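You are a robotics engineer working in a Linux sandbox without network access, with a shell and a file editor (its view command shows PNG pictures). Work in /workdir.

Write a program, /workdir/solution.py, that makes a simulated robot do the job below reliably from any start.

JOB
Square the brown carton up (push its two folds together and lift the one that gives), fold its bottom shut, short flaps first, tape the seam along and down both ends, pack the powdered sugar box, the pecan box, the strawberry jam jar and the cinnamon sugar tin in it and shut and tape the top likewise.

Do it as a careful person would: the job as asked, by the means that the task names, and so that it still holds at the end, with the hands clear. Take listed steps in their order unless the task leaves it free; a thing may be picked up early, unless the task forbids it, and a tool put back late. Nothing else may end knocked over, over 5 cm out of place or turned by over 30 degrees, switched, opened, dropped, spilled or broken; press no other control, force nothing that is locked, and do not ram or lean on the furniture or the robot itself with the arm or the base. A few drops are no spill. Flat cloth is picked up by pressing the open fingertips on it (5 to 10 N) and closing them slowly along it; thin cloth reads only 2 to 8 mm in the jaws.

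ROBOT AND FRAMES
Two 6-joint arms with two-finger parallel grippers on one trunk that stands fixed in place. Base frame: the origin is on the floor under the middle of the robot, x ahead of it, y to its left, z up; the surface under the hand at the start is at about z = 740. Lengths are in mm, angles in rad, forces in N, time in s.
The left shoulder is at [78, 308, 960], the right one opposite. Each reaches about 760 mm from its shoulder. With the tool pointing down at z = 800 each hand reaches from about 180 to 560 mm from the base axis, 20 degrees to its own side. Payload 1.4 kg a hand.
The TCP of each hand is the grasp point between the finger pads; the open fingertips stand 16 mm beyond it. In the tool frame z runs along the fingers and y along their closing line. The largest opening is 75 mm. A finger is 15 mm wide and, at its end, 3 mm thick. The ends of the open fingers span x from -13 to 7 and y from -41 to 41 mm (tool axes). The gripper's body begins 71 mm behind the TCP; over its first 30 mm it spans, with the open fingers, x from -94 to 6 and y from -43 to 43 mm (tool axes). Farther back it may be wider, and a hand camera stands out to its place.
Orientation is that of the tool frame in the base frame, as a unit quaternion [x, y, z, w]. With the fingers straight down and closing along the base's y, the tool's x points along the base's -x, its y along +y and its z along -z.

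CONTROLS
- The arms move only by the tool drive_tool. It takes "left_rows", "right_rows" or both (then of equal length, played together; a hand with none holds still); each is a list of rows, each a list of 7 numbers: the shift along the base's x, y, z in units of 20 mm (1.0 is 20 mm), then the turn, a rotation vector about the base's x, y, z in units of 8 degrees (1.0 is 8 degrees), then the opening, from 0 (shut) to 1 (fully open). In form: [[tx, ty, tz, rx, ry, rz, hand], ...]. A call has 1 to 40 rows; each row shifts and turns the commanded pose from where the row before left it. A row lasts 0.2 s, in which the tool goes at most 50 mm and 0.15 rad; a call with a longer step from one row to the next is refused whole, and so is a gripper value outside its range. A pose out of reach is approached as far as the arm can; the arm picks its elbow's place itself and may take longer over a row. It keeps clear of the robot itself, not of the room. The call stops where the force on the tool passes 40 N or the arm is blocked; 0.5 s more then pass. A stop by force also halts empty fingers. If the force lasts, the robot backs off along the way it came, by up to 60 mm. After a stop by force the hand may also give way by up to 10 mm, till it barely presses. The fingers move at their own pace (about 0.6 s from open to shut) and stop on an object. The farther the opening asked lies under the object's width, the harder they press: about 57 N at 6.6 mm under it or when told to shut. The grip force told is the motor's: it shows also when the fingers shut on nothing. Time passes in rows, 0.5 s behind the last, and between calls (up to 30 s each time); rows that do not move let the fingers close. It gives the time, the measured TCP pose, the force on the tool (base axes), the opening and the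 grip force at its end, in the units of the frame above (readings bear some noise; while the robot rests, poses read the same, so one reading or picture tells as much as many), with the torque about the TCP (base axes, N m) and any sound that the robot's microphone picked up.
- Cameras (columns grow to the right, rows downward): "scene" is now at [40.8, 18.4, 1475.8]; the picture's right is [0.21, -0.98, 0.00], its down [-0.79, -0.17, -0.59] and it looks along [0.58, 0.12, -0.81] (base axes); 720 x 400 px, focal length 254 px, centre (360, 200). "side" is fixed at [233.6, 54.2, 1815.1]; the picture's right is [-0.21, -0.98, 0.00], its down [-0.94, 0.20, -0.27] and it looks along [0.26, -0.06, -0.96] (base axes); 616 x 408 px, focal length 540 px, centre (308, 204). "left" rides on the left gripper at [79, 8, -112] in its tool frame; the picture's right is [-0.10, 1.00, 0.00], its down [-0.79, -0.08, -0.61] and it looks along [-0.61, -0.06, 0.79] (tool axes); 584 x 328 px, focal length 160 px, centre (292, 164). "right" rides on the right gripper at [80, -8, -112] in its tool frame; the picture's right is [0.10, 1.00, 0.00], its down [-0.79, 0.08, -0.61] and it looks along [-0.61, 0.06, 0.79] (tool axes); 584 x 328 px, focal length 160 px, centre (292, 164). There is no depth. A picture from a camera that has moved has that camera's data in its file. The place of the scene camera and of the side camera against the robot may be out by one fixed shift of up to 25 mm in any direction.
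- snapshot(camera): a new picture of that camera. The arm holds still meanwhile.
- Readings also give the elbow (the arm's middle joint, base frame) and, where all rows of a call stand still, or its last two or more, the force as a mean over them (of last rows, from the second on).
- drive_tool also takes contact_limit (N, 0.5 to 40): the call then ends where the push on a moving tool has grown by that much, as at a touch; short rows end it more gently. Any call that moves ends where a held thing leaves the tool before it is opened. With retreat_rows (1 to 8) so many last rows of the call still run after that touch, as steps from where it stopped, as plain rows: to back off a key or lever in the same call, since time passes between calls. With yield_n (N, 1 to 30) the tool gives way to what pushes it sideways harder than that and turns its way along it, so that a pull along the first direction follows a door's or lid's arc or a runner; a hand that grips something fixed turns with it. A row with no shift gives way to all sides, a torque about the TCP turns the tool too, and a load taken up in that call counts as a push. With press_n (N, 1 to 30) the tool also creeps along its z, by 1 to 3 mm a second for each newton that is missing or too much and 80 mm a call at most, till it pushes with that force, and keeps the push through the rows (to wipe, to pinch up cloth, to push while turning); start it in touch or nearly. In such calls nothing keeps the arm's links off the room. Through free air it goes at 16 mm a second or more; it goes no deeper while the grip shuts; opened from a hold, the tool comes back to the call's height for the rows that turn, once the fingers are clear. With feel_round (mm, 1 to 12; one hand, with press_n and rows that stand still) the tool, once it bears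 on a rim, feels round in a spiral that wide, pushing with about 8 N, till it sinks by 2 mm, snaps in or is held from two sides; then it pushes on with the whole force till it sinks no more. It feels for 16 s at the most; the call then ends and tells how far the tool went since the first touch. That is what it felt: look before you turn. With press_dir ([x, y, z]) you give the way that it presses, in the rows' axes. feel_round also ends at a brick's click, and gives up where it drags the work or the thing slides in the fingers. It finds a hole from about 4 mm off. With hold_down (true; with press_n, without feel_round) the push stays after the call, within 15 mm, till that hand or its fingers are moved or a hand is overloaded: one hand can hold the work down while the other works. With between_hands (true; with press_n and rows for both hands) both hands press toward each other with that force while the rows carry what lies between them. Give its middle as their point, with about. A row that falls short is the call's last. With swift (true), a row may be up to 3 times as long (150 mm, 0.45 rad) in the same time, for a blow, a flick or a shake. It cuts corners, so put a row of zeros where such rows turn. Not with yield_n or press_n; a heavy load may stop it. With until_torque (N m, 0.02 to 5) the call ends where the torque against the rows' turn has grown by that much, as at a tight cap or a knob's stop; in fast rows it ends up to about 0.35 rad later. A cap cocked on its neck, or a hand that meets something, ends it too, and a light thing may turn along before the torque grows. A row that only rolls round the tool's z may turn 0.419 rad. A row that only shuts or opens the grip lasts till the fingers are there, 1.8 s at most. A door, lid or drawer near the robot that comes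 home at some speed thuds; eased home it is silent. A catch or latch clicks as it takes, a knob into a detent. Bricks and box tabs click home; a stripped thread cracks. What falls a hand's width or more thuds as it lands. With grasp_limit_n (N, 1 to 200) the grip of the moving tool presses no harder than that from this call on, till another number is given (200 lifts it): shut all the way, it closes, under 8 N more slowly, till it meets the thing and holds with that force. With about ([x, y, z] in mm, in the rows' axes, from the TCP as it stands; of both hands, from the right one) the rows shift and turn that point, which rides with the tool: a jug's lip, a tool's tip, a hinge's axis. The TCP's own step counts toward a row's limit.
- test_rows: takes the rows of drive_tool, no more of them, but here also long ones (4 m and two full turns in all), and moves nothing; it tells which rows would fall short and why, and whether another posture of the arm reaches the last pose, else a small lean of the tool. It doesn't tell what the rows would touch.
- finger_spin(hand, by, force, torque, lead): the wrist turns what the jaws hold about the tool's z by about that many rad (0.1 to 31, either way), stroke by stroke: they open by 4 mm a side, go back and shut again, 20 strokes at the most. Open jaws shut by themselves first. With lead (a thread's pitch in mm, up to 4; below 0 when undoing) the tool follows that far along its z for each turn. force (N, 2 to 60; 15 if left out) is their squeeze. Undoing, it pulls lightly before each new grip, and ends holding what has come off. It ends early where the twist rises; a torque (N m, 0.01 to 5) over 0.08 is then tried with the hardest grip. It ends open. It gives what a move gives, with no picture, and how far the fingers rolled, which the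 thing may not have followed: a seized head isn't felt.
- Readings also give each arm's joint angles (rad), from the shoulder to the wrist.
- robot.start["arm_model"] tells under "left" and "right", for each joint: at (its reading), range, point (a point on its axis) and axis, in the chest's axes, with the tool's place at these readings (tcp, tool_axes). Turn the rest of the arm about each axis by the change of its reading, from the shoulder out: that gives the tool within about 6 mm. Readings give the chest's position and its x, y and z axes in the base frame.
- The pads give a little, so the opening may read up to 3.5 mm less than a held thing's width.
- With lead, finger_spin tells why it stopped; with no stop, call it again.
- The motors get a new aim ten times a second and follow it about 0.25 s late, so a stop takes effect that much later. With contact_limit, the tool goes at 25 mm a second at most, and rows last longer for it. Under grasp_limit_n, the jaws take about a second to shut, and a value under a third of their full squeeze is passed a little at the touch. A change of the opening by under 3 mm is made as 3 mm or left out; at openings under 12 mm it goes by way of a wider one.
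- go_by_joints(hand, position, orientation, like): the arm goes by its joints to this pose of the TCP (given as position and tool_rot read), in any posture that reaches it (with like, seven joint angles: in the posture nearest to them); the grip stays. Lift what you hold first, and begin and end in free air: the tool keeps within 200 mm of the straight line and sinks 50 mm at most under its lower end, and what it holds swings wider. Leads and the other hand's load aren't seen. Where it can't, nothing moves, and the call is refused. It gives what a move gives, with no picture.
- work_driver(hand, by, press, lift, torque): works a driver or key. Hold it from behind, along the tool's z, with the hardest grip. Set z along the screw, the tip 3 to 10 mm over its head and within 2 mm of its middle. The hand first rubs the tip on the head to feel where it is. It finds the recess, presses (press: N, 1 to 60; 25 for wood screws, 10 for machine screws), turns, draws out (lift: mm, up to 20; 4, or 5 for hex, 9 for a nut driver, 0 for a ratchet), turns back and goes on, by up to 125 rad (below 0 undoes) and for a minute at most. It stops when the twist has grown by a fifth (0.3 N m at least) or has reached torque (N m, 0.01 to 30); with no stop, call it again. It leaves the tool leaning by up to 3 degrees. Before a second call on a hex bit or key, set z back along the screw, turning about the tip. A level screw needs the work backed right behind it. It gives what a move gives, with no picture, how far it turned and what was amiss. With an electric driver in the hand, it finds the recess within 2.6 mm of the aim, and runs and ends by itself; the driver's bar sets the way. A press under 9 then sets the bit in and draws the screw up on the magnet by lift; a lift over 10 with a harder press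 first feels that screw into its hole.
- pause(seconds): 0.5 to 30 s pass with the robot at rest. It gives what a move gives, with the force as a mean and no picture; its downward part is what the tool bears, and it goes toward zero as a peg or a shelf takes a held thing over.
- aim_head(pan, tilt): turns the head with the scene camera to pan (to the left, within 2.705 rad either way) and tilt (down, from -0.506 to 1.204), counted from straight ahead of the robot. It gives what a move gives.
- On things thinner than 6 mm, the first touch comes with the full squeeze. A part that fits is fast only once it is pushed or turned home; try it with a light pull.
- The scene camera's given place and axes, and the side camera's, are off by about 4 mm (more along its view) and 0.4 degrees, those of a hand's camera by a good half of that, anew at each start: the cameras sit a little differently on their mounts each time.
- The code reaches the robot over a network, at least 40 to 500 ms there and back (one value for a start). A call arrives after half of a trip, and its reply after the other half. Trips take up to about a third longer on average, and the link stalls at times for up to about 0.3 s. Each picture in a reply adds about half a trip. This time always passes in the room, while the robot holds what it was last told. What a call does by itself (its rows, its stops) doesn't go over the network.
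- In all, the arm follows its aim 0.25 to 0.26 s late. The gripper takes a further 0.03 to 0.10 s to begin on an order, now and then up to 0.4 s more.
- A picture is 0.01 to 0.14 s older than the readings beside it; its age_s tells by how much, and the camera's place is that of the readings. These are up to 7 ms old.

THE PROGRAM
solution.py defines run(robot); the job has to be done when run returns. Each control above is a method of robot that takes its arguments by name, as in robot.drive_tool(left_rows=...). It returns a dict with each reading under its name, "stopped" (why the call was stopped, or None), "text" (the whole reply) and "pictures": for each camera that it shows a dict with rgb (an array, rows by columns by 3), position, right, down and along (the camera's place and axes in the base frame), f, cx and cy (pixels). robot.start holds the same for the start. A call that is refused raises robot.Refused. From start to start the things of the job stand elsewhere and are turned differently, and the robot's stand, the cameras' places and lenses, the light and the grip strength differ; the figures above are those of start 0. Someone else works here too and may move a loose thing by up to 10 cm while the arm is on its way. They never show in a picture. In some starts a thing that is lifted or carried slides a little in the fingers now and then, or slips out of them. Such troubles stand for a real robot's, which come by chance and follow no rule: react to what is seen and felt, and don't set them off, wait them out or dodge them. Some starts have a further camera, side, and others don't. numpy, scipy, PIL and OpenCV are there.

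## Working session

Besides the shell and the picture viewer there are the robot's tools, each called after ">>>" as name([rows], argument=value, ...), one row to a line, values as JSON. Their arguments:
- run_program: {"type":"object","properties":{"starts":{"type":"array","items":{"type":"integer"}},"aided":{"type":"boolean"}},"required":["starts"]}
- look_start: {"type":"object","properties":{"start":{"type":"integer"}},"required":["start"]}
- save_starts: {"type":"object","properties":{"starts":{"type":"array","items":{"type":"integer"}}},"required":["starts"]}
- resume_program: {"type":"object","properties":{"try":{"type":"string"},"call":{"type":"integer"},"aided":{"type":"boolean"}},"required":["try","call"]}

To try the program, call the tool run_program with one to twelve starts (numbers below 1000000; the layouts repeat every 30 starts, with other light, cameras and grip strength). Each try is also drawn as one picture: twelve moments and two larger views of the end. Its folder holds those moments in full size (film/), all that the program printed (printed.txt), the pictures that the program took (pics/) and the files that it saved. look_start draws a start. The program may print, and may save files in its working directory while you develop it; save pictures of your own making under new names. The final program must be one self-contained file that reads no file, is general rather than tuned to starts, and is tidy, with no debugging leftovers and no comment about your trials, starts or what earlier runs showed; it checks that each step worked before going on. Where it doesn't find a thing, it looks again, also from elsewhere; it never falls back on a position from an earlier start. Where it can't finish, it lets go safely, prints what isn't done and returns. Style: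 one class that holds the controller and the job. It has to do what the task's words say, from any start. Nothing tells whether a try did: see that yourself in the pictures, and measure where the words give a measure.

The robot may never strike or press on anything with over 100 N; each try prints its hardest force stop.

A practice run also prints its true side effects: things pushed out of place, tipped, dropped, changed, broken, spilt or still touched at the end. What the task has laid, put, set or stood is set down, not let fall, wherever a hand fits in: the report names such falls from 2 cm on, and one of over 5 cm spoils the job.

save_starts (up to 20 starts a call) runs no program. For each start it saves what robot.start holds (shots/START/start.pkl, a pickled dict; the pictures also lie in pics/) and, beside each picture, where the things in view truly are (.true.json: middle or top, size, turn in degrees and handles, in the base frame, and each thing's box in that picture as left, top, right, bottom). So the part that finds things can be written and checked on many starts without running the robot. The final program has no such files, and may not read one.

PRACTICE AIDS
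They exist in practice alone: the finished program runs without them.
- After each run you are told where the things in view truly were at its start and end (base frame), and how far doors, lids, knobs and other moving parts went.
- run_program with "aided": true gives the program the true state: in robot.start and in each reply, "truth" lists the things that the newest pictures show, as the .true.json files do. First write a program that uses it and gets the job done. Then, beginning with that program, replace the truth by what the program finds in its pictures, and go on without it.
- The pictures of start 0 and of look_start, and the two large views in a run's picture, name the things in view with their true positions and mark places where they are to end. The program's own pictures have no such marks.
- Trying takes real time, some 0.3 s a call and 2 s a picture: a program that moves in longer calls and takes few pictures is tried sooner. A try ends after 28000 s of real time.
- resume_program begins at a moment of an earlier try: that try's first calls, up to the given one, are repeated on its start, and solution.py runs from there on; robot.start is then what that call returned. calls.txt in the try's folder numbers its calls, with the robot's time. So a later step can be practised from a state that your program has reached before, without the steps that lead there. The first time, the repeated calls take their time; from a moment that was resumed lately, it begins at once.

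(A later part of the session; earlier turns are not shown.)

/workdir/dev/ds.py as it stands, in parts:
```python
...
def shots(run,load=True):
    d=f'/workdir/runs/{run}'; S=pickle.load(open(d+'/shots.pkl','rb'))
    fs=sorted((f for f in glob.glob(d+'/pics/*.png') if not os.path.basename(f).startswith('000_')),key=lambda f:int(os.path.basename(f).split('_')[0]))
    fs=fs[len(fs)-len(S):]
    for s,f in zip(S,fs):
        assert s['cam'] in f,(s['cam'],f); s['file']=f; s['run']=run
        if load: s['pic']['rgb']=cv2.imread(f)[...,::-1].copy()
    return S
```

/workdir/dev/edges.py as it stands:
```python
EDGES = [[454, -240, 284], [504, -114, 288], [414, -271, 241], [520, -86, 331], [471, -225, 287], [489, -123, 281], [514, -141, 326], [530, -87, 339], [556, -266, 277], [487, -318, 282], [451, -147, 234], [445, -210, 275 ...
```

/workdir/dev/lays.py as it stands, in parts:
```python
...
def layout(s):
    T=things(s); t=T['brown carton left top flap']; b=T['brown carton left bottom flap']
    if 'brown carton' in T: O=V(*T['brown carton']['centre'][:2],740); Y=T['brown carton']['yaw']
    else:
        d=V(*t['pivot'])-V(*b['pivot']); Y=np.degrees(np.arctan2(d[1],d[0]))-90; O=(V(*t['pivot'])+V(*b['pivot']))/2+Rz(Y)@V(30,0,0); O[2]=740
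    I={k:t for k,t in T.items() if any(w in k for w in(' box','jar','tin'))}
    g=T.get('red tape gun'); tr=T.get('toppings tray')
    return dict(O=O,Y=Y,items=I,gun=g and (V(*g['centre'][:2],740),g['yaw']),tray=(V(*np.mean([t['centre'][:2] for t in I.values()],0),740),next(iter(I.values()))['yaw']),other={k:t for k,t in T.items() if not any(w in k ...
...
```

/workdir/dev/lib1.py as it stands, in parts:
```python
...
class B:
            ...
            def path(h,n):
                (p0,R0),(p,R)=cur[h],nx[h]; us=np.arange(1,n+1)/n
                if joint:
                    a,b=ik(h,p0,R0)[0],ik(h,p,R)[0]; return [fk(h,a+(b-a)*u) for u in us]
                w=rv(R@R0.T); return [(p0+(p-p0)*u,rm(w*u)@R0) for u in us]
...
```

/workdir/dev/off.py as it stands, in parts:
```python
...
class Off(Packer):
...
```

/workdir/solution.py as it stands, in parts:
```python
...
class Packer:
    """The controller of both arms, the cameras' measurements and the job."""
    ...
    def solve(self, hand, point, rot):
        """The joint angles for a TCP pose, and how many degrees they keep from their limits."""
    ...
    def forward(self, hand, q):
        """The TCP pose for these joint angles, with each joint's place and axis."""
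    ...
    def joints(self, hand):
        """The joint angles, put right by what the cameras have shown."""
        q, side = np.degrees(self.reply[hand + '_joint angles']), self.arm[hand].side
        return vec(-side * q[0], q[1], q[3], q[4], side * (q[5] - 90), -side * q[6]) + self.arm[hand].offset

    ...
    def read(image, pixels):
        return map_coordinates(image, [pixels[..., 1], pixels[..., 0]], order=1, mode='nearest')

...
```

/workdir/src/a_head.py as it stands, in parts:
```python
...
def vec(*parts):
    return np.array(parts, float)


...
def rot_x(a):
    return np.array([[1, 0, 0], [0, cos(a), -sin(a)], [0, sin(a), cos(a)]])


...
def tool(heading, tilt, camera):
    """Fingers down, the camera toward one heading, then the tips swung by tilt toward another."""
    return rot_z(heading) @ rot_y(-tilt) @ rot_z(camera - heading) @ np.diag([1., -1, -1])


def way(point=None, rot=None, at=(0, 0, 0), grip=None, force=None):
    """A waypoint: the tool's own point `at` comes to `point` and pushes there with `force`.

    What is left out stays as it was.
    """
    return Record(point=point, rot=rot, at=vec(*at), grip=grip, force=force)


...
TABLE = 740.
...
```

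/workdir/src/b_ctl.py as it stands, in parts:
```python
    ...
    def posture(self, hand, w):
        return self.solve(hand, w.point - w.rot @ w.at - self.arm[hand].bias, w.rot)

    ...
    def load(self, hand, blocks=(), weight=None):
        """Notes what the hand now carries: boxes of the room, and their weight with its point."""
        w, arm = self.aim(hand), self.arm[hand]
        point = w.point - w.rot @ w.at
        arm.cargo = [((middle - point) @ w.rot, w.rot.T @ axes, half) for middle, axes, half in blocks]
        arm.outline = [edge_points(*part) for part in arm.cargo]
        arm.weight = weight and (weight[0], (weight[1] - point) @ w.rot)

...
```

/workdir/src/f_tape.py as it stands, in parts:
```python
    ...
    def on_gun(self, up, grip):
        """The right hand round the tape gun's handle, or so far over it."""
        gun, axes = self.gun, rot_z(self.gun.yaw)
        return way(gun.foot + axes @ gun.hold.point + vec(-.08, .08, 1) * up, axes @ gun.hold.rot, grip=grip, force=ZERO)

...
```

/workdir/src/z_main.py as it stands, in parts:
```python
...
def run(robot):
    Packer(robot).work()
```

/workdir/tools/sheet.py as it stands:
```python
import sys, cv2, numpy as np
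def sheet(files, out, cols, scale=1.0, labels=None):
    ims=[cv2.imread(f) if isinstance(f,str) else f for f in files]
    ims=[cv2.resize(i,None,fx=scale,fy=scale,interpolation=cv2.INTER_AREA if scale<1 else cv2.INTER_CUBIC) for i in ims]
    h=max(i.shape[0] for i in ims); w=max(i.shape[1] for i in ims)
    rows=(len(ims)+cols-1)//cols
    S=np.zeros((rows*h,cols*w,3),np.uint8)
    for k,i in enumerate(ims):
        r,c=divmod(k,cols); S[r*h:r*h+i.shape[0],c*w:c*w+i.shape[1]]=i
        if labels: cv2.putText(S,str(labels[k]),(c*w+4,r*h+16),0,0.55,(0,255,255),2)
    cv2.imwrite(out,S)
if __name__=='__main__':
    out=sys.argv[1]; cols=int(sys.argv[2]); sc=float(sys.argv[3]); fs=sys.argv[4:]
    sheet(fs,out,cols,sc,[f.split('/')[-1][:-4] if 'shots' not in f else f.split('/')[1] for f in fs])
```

View /workdir/runs/092_start39/film.png

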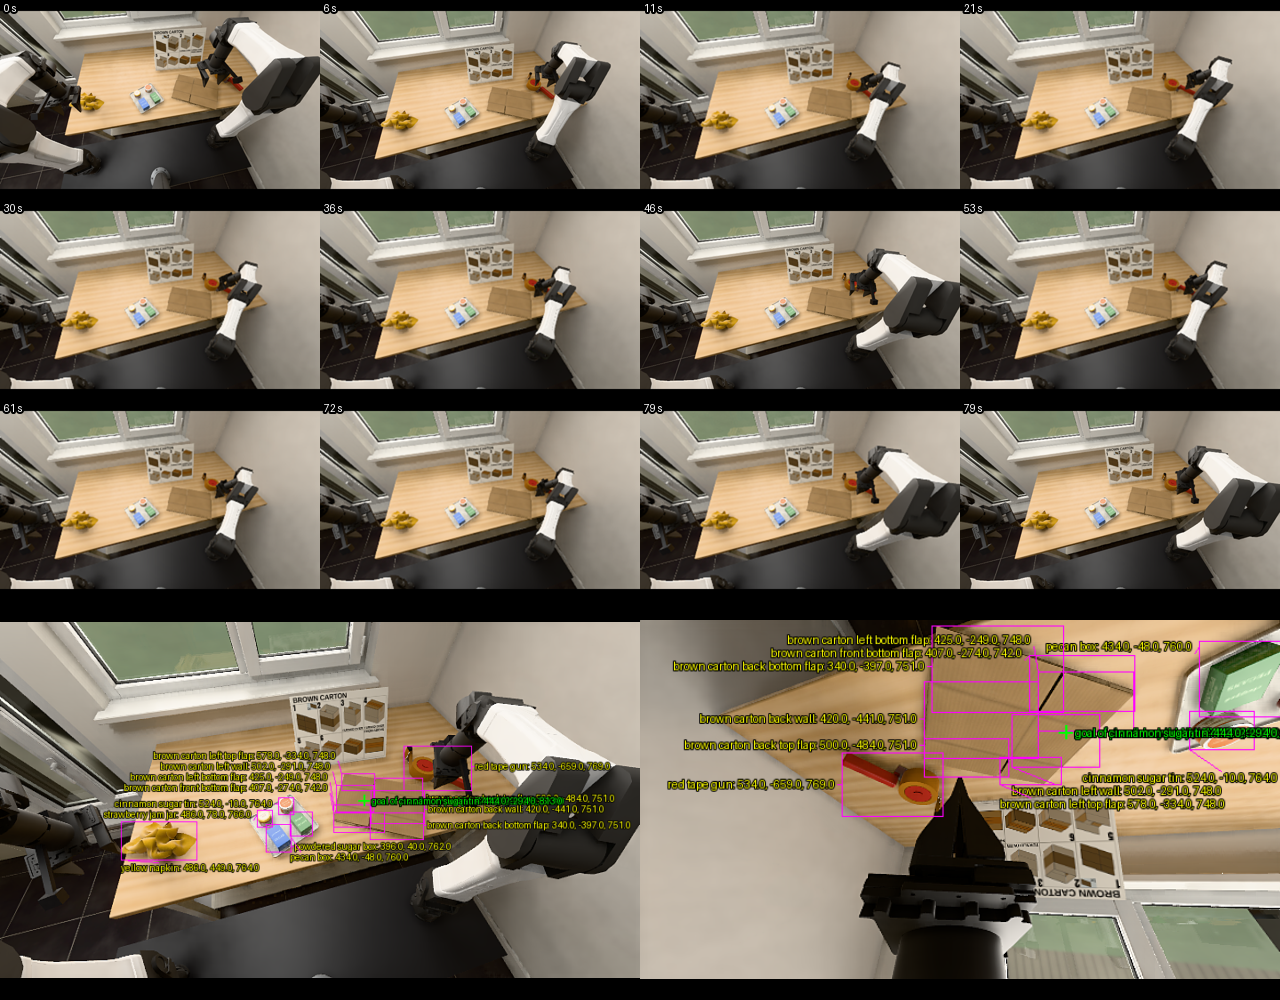

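View /workdir/view/a.png

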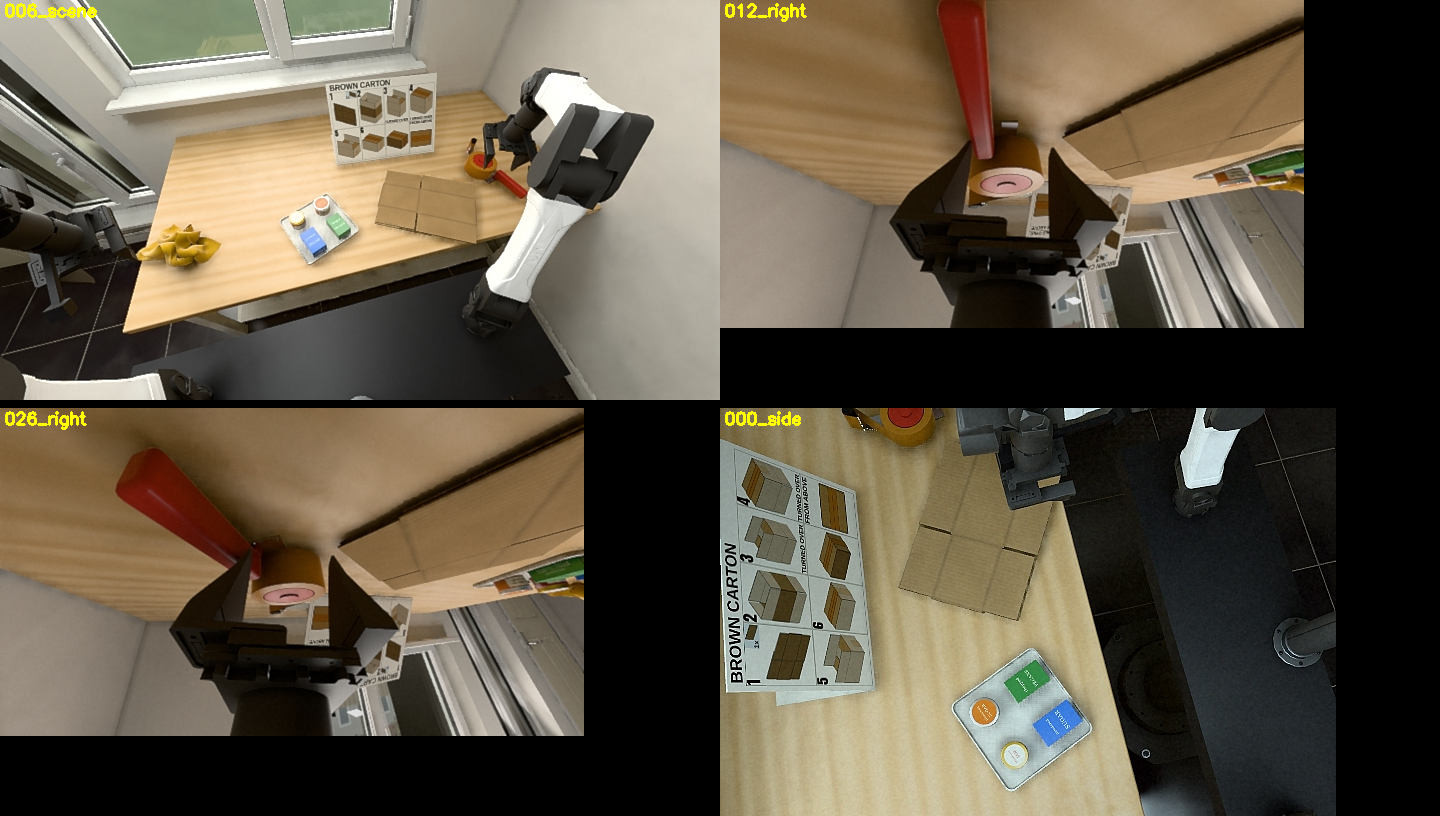

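```bash
cd /workdir; python3 - <<'E'
import pickle,glob,json
for sh in pickle.load(open('runs/092_start39/shots.pkl','rb')):
    t=sh['truth'].get('red tape gun'); print(sh['n'],sh['cam'],t and (t['centre'],t['yaw'],t.get('handles')))
E
sed -n 1,60p dev/dry.py | cut -c1-220; ls dev
```

```text
5 scene ([521.0, -665.0, 769.0], 15.0, [[436.0, -706.0, 769.0]])
10 right ([518.0, -666.0, 773.0], 16.0, [[434.0, -708.0, 763.0]])
16 scene None
21 right ([534.0, -659.0, 769.0], 35.0, [[466.0, -727.0, 769.0]])
26 right ([534.0, -659.0, 769.0], 35.0, [[466.0, -727.0, 769.0]])
29 scene None
34 scene None
39 right ([534.0, -659.0, 769.0], 35.0, [[466.0, -727.0, 769.0]])
44 right ([534.0, -659.0, 769.0], 35.0, [[466.0, -727.0, 769.0]])
49 scene None
"""dry run of the job's code paths on an ideal robot: catches crashes, reach and clearance"""
exec(open('/workdir/dev/off.py').read())
class Dry(Off):
    def call(s,*a,**k): return s.reply
    def joints(s,h): return s.arm[h].q if hasattr(s.arm[h],'q') else super().joints(h)
    def width(s,h):
        f=sys._getframe(1); n=f.f_code.co_name
        return 3 if n=='pinch_flap' else 22 if n=='take_gun' else f.f_locals['thing'].size[0] if n=='pick' else s.arm[h].grip
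    def picture(s,*a,**k): return None
    def find(s,*a): return True
    def look_at(s,*a): return 0
    def check_hold(s): return 0
    def face_work(s,*a): pass
    def look(s,*a,**k): s.carton=changed(s.carton,flaps=dict(s.carton.flaps))
    def tape_shows(s,cam,xs=(),end=0): return np.array([True]*12 if not end and len(xs)<5 else [s.tp>1]*6+[s.tp>0]*6 if not end else [s.tp>(end<0)])
    def roll_end(s,h): super().roll_end(h); s.tp+=1
    def push_folds(s,*a):
        super().push_folds(*a); s.carton.foot=s.carton.foot
    def take_step(s,name,step):
        if 'long' in name: s.tp=0
        s.stage=name; print(name,s.attempt) if s.verbose else 0; step()
for st in map(int,sys.argv[1:]):
    P=Dry(st,len(sys.argv)==2); P.names=[]
    import io,contextlib; buf=io.StringIO()
    try:
        with contextlib.redirect_stdout(sys.stdout if P.verbose else buf): P.work()
    except Exception as e: print('EXC',repr(e)[:60],end=' ')
    print(st,'' if 'is packed' in buf.getvalue() else buf.getvalue()[:40],' '.join(f'{k}={v:.0f}' for k,v in P.worst.items()),flush=True)
aid.py
an1.py
an10.py
an11.py
an12.py
an2.py
an3.py
an4.py
an5.py
an6.py
an7.py
an8.py
an9.py
dry.py
ds.py
e0.py
e1.py
e10.py
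e11.py
e12.py
e13.py
e14.py
e15.py
e16.py
e17.py
e18.py
e19.py
e2.py
e20.py
e21.py
e22.py
e23.py
e24.py
e25.py
e26.py
e27.py
e28.py
e29.py
e3.py
e30.py
e4.py
e5.py
e6.py
e7.py
e8.py
e9.py
edges.py
fl.py
flip.py
geo.py
gun.py
hid.pkl
lay.py
lays.py
lib0.py
lib1.py
off.py
s1.py
s10.py
s2.py
s3.py
s4.py
s5.py
s6.py
s7.py
s8.py
s9.py
see0.py
t1.py
t10.py
t11.py
t12.py
t13.py
t14.py
t15.py
t16.py
t2.py
t3.py
t4.py
t5.py
t6.py
t7.py
t8.py
t9.py
tru.py
vis0.py
x1.py
x2.py
x3.py
x4.py
x5.py
x6.py
x7.py
```

```bash
cd /workdir; cat > /tmp/a.py <<'E'
exec(open('/workdir/solution.py').read().split('# ======================= practice')[0])
import pickle
np.set_printoptions(precision=1,suppress=True)
for sh in pickle.load(open('runs/092_start39/shots.pkl','rb')):
    if sh['cam']!='right': continue
    r=sh['reply']; st=pickle.loads(sh['state']); a=st['arm']['right']
    class R: start=r
    P=Packer(R); 
    print(sh['n'],r['right_position'],'cmd',a.command[0],'q',P.joints('right'),'aim',a.q,'trim',a.trim,'F',r['right_ft_force'], 'gun',st['gun'].foot,st['gun'].yaw)
    print('   aimpos',P.forward('right',a.q)[0], P.solve('right',*P.forward('right',a.q)[:2])[1])
E
python3 /tmp/a.py; cat dev/off.py | cut -c1-200; cat dev/lays.py | head -20
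```

```text
10 [450.8, -685.5, 806.9] cmd [ 416.2 -614.6  712.1] q [-49.7  78.2  18.6  73.7  29.6 -60.8] aim [-49.2  77.8  13.8  72.3  30.3 -60.2] trim [  0.8  10.8 -35.4   8.1   0.    0.9] F [-5.8, 0.4, 23.6] gun [ 543.1 -679.2  740. ] 15.406894150089926
   aimpos [ 470.4 -697.   836.2] -4.126014516058589
21 [458.5, -676.0, 806.3] cmd [ 462.2 -673.7  802. ] q [-48.3  74.7  25.7  69.6  29.1 -59.6] aim [-48.2  77.6  13.8  72.3  30.3 -59.8] trim [  0.    0.  -33.2   0.    0.    0. ] F [-6.2, 8.1, 0.6] gun [ 546.3 -667.2  740. ] 16.11043508999228
   aimpos [ 477.9 -690.3  837.3] -4.126014516058589
26 [455.7, -638.8, 768.2] cmd [ 453.4 -599.9  732.7] q [-46.6  81.7  20.5  79.8  33.1 -80.8] aim [-46.2  81.7  13.8  79.6  33.7 -81. ] trim [  0.7   4.7 -61.8   2.8   3.    0. ] F [-4.9, -0.2, 12.1] gun [ 571.3 -655.5  740. ] 36.33173895778603
   aimpos [ 477.4 -653.9  798.8] -4.126014516059423
39 [450.2, -657.7, 811.2] cmd [ 459.7 -668.7  829.9] q [-48.3  72.6  29.   75.4  32.6 -77.1] aim [-48.5  78.5  13.8  80.8  33.4 -77.4] trim [  0.    0.  -38.9   0.   -0.3   0.3] F [0.1, -1.9, -0.7] gun [ 552.2 -670.8  740. ] 30.99281736787995
   aimpos [ 462.8 -671.5  827.6] -4.126014516058589
44 [453.2, -652.6, 769.3] cmd [ 441.5 -622.8  735.9] q [-48.   80.7  22.4  76.6  33.8 -78.6] aim [-47.6  81.6  13.8  78.1  33.4 -78.2] trim [  0.    4.  -65.    2.9   1.    0. ] F [-2.3, -0.8, 8.0] gun [ 563.4 -669.6  740. ] 32.545688273072216
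   aimpos [ 470.8 -667.8  799.5] -4.126014516059423
"""offline: a Packer on an ideal robot in one of the saved layouts"""
import sys,glob,json,pickle,time
sys.path.insert(0,'/workdir/dev')
import lays
exec(''.join(open(f).read() for f in sorted(glob.glob('/workdir/src/*.py'))))
exec(open('/workdir/dev/edges.py').read())
np.set_printoptions(precision=0,suppress=True,linewidth=200)
NAMES={'powdered sugar box':'sugar','pecan box':'pecan','strawberry jam jar':'jar','cinnamon sugar tin':'tin'}
class Fake:
    Refused=KeyError
    def __init__(s,st): s.start=pickle.load(open(f'/workdir/shots/{st}/start.pkl','rb'))
class Off(Packer):
    def __init__(s,st,verbose=False):
        super().__init__(Fake(st)); L=lays.layout(st); s.verbose=verbose; s.stage=''; s.worst={}
        s.carton=Record(foot=L['O'],yaw=L['Y'],shear=2,hinge=0,flaps=STRAIGHT,under=STRAIGHT,taped=False); s.edge=EDGES[st][2]
        for t in s.things: t.foot=vec(*L['items'][t.name]['centre'][:2],744); t.yaw=L['items'][t.name]['yaw']
        s.tray.foot,s.tray.yaw=L['tray'][:2]
        G=json.load(open('/workdir/dev/guns.json')) if glob.glob('/workdir/dev/guns.json') else {}
        g=L['gun'] or (str(st) in G and (vec(*G[str(st)][:2],740),G[str(st)][2])) or (vec(s.edge+215,L['O'][1]-340,740),8); s.gun.foot,s.gun.yaw=g[:2]; s.choose_spot()
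        for h in HANDS: sd=s.arm[h].side; s.arm[h].q=s.posture(h,way(vec(330,440*sd,970),tool(20*sd,20,180+20*sd)))[0]
    def where(s,h): return s.aim(h).point
    def settle(s,*a): pass
    def log(s,*a): pass
    def look(s,*a,**k): pass
    def look_at(s,*a,**k): pass
    def take_over(s,h):
        if not hasattr(s.arm[h],'q'): super().take_over(h)
    def play(s,plan,rest,squeeze):
        f=sys._getframe(1)
        while f.f_code.co_name in ('play','go','step'): f=f.f_back
        trav=f.f_code.co_name=='travel'
        if trav: f=f.f_back
        n=len(next(iter(plan.values()))); mg={h:99 for h in plan}; cl={h:(99,'') for h in plan}; hh=99
        for i in sorted({*range(0,n,2),n-1}):
            for h,st in plan.items(): a=s.arm[h]; a.q,a.grip,a.force,a.at=st[i]
            for h in plan:
                a=s.arm[h]; mg[h]=min(mg[h],s.rate(h,[s.aim(h)])); o=HANDS[h=='left']
                cl[h]=min(cl[h],min((s.clearance(h,a.q,max(a.grip,50*bool(a.cargo)),[b]),f'room{j}') for j,b in enumerate(s.room(False,s.gun if 'gun' in f.f_code.co_name else f.f_locals.get('thing')))
        bad=any(mg[h]<4 or cl[h][0]<(-9 if cl[h][1]=='carton' else 2) for h in plan)
        while f.f_code.co_name in ('line_up','between','roll','park','let_go'): f=f.f_back
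        if s.verbose: print(f"   {f.f_code.co_name}:{f.f_lineno-f.f_code.co_firstlineno}{'T' if trav else ''} n{n}",*[f'{h[0]} ik {mg[h]:.0f} {cl[h][1]} {cl[h][0]:.0f};' for h in plan])
        elif bad:
            for h in plan:
                for what,v,lim in (('ik',mg[h],4),(cl[h][1],cl[h][0],-9 if cl[h][1]=='carton' else 2)):
                    k=f"{f.f_code.co_name}{'T' if trav else ''}{'^' if s.sealed else ''}.{h[0]}.{what}"
                    if v<lim: s.worst[k]=min(s.worst.get(k,99),v)
        return True
    def plates(s):
        c=s.carton
        if not c.hinge: return [block(ZERO,LEVEL,(0,0,0),(1,1,1))]
        A=rot_z(c.yaw); top=c.hinge+6+FLAP*max(0,cos(max(c.flaps['near'],c.flaps['far'])))
        return [block(c.foot,A,(-102,g*70,0),(102,g*74,top-6)) for g in (1,-1)]+[block(c.foot,A,(g*100,-70,0),(g*104,70,c.hinge+2+FLAP*(c.flaps['left']+c.flaps['right']<5)*('pack' in s.stage))) for g 
import sys,glob,json; sys.path.insert(0,'/workdir/dev')
from lib1 import *
def things(s):
    T={}
    for f in glob.glob(f'/workdir/shots/{s}/pics/*.true.json'):
        for t in json.load(open(f))['things']: T[t['name']]=t
    return T
def layout(s):
    T=things(s); t=T['brown carton left top flap']; b=T['brown carton left bottom flap']
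    if 'brown carton' in T: O=V(*T['brown carton']['centre'][:2],740); Y=T['brown carton']['yaw']
    else:
        d=V(*t['pivot'])-V(*b['pivot']); Y=np.degrees(np.arctan2(d[1],d[0]))-90; O=(V(*t['pivot'])+V(*b['pivot']))/2+Rz(Y)@V(30,0,0); O[2]=740
    I={k:t for k,t in T.items() if any(w in k for w in(' box','jar','tin'))}
    g=T.get('red tape gun'); tr=T.get('toppings tray')
    return dict(O=O,Y=Y,items=I,gun=g and (V(*g['centre'][:2],740),g['yaw']),tray=(V(*np.mean([t['centre'][:2] for t in I.values()],0),740),next(iter(I.values()))['yaw']),other={k:t for k,t in T.items() if not any(w in k for w in('carton',' box','jar','tin','tray','gun'))})
if __name__=='__main__':
    for s in range(30):
        L=layout(s); C=Rz(L['Y']); O=L['O']; loc=lambda p:((p-O)@C)[:2].round()
        tc=L['tray'][0]; cor=np.array([loc(tc+Rz(L['tray'][1])@V(a*100,b*100,0)) for a in np.linspace(-1,1,11) for b in np.linspace(-1,1,11)]); m=abs(cor[:,1])<130
        it=max([loc(V(*t['centre']))[0]+35 for t in L['items'].values() if abs(loc(V(*t['centre']))[1])<165],default=-999)
```

```bash
cd /workdir; cat > /tmp/a.py <<'E'
import sys,glob,pickle,re,json; sys.path.insert(0,'/workdir/dev')
import lays,numpy as np
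exec(open('/workdir/dev/edges.py').read())
G={}
for f in sorted(glob.glob('/workdir/runs/*/shots.pkl')):
    st=int(f.split('start')[1].split('/')[0].split('_')[0])%30
    try: S=pickle.load(open(f,'rb'))
    except Exception as e: continue
    for sh in S[:2]:
        t=sh['truth'].get('red tape gun')
        if t and sh['n']<12 and st not in G: G[st]=(*t['centre'][:2],t['yaw'])
for s in range(30):
    L=lays.layout(s); g=L['gun']
    if g: G[s]=(*g[0][:2],g[1])
    g=G.get(s); print(s,L['O'][:2],round(L['Y']),EDGES[s][2],g and np.round(g),g and round(np.hypot(g[0]-60,g[1]+300)), g and np.round(np.array(g[:2])-L['O'][:2]))
json.dump({k:list(map(float,v)) for k,v in G.items()},open('/workdir/dev/guns.json','w'))
E
python3 /tmp/a.py; ls shots
```

```text
0 [ 454. -240.] -102 284 [ 509. -581.   13.] 530 [  55. -341.]
1 [ 504.2 -113.9] -116 288 [ 485. -540.   18.] 488 [ -19. -426.]
2 [ 414. -271.] -99 241 None None None
3 [520. -86.] -83 331 [ 567. -574.  -13.] 576 [  47. -488.]
4 [ 471. -225.] -74 287 [ 503. -622.    5.] 548 [  32. -397.]
5 [ 489. -123.] -111 281 None None None
6 [ 514. -141.] -69 326 None None None
7 [530. -87.] -92 339 None None None
8 [ 556. -266.] -108 277 None None None
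9 [ 487. -318.] -119 282 [ 521. -665.   15.] 588 [  34. -347.]
10 [ 451. -147.] -108 234 [ 449. -587.   -4.] 483 [  -2. -440.]
11 [ 445. -210.] -90 275 [ 495. -545.    5.] 499 [  50. -335.]
12 [ 496. -242.] -88 276 [ 469. -568.   -9.] 489 [ -27. -326.]
13 [ 404. -111.] -104 236 [ 420. -534.   22.] 429 [  16. -423.]
14 [ 405. -114.] -118 234 None None None
15 [ 491. -155.] -90 337 None None None
16 [ 428. -101.] -83 231 [ 433. -480.   15.] 414 [   5. -379.]
17 [ 508. -287.] -74 332 None None None
18 [ 442. -270.] -98 284 None None None
19 [ 495.2 -153.9] -116 283 None None None
20 [ 483. -237.] -68 274 None None None
21 [ 431. -176.] -63 222 [ 426. -593.    0.] 469 [  -5. -417.]
22 [ 470. -240.] -97 277 None None None
23 [ 507.4 -242.9] -109 286 [ 502. -590.    5.] 529 [  -5. -347.]
24 [ 451. -249.] -92 277 [ 508. -569.    6.] 523 [  57. -320.]
25 [ 411. -289.] -85 235 [ 420. -601.   19.] 469 [   9. -312.]
26 [ 520. -248.] -122 335 [ 529. -567.    6.] 540 [   9. -319.]
27 [ 523. -211.] -115 333 None None None
28 [ 405. -300.] -83 237 [ 470. -617.    7.] 518 [  65. -317.]
29 [ 499. -149.] -74 329 None None None
0
1
10
11
12
13
14
15
16
17
18
19
2
20
21
22
23
24
25
26
27
28
29
3
4
5
6
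7
8
9
```

```bash
cd /workdir; cat > /tmp/a.py <<'E'
exec(open('/workdir/dev/off.py').read())
P=Off(9)
for foot,yaw in (((521,-665),15),((543,-679),15),((567,-574),-13),((570,-640),20),((580,-665),22),((580,-665),-13),((433,-480),15),((420,-601),19)):
    P.gun.foot=vec(*foot,TABLE);P.gun.yaw=yaw; print(foot,yaw,round(math.hypot(foot[0]-60,foot[1]+300)))
    for x in (-65,-100):
      for t in (34,46):
        o=[]
        for s in (0,8,16,24,32):
            P.gun.hold=way(vec(x,-17,29),rot_x(-s)@tool(0,t,180))
            o.append('/'.join(f"{P.posture('right',P.on_gun(u,75))[1]:.0f}" for u in (0,40,70)))
        print('   ',x,t,*o,sep='  ')
E
python3 /tmp/a.py
```

```text
(521, -665) 15 588
     -65  34  9/8/7  19/19/18  26/26/25  31/31/31  35/36/36
     -65  46  16/16/16  23/24/23  29/29/29  34/34/34  37/38/38
     -100  34  13/13/12  22/22/21  28/28/28  34/34/33  38/38/38
     -100  46  19/19/18  26/26/25  31/31/31  36/36/36  39/40/40
(543, -679) 15 614
     -65  34  -10/-10/-11  11/11/10  20/20/19  26/26/26  31/31/31
     -65  46  7/8/7  17/18/17  24/24/24  29/30/29  33/34/34
     -100  34  0/-0/-5  15/15/14  23/23/23  29/29/29  34/34/34
     -100  46  11/11/11  20/20/20  26/27/26  31/32/32  35/36/36
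(567, -574) -13 576
     -65  34  33/33/32  35/34/34  36/36/36  38/38/37  39/39/39
     -65  46  40/40/40  41/42/41  43/43/43  44/44/44  45/45/45
     -100  34  38/38/37  40/40/39  42/41/41  43/43/43  44/44/44
     -100  46  45/45/44  44/43/44  41/41/41  39/38/38  37/36/36
(570, -640) 20 613
     -65  34  -10/-10/-11  11/10/9  20/20/19  26/26/26  31/31/31
     -65  46  6/7/6  17/17/17  24/24/24  29/29/29  33/34/34
     -100  34  -1/-2/-6  15/15/14  23/23/23  29/29/29  34/34/34
     -100  46  11/11/10  20/20/20  26/26/26  31/32/32  35/36/36
(580, -665) 22 635
     -65  34  -26/-26/-27  -11/-11/-12  10/10/9  19/20/19  25/26/26
     -65  46  -17/-16/-17  3/4/3  15/16/15  22/23/23  27/28/28
     -100  34  -21/-21/-22  -5/-5/-7  14/14/14  22/23/22  28/29/28
     -100  46  -13/-13/-14  8/8/7  18/18/18  24/25/25  29/30/30
(580, -665) -13 635
     -65  34  18/18/17  21/21/21  25/25/24  27/27/27  29/30/30
     -65  46  27/28/28  30/30/30  32/33/33  34/35/35  36/37/37
     -100  34  25/25/24  28/28/28  31/31/31  33/34/33  35/36/36
     -100  46  33/33/33  35/36/36  38/38/38  39/40/40  41/42/42
(433, -480) 15 414
     -65  34  38/39/41  31/32/33  24/25/27  18/19/20  13/13/14
     -65  46  31/31/33  24/25/26  18/19/20  13/13/14  9/8/8
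     -100  34  34/35/37  27/28/30  20/21/22  13/14/16  8/8/9
     -100  46  28/29/30  21/22/23  15/15/17  9/9/10  4/3/4
(420, -601) 19 469
     -65  34  33/33/32  39/38/38  43/43/43  41/41/42  34/33/34
     -65  46  35/35/35  40/40/40  45/45/44  39/39/40  33/32/32
     -100  34  34/34/33  40/39/38  42/42/42  39/39/40  31/31/32
     -100  46  35/35/34  39/38/38  39/38/38  38/38/38  32/31/31
```

```bash
cd /workdir; ls runs/092_start33/pics | grep png | tail -22 | tr '\n' ' '; cat > tools/pn.py <<'E'
#!/usr/bin/env python3
"""pn.py run_start cols scale n n ... : sheet of the pictures taken at these call numbers"""
import sys,pickle,glob,subprocess
d='/workdir/runs/'+sys.argv[1].replace('_','_start',1)
S=pickle.load(open(d+'/shots.pkl','rb')); F=sorted((f for f in glob.glob(d+'/pics/*.png') if not f.split('/')[-1].startswith('000')),key=lambda f:int(f.split('/')[-1].split('_')[0]))
F=F[-len(S):]; M={s['n']:f for s,f in zip(S,F)}
fs=[M[min(M,key=lambda k:abs(k-int(n)))] for n in sys.argv[4:]]
subprocess.run(['python3','/workdir/tools/sheet.py','/workdir/view/a.png',sys.argv[2],sys.argv[3],*fs])
E
chmod +x tools/pn.py; tools/pn.py 092_33 2 0.9 285 289 306 312
```

```text
341_right.png 344_scene.png 346_scene.png 347_right.png 352_right.png 355_scene.png 357_scene.png 358_right.png 363_right.png 366_scene.png 368_scene.png 369_right.png 374_right.png 377_scene.png 379_scene.png 380_right.png 385_right.png 388_scene.png 390_scene.png 391_right.png 396_right.png 399_scene.png 
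```

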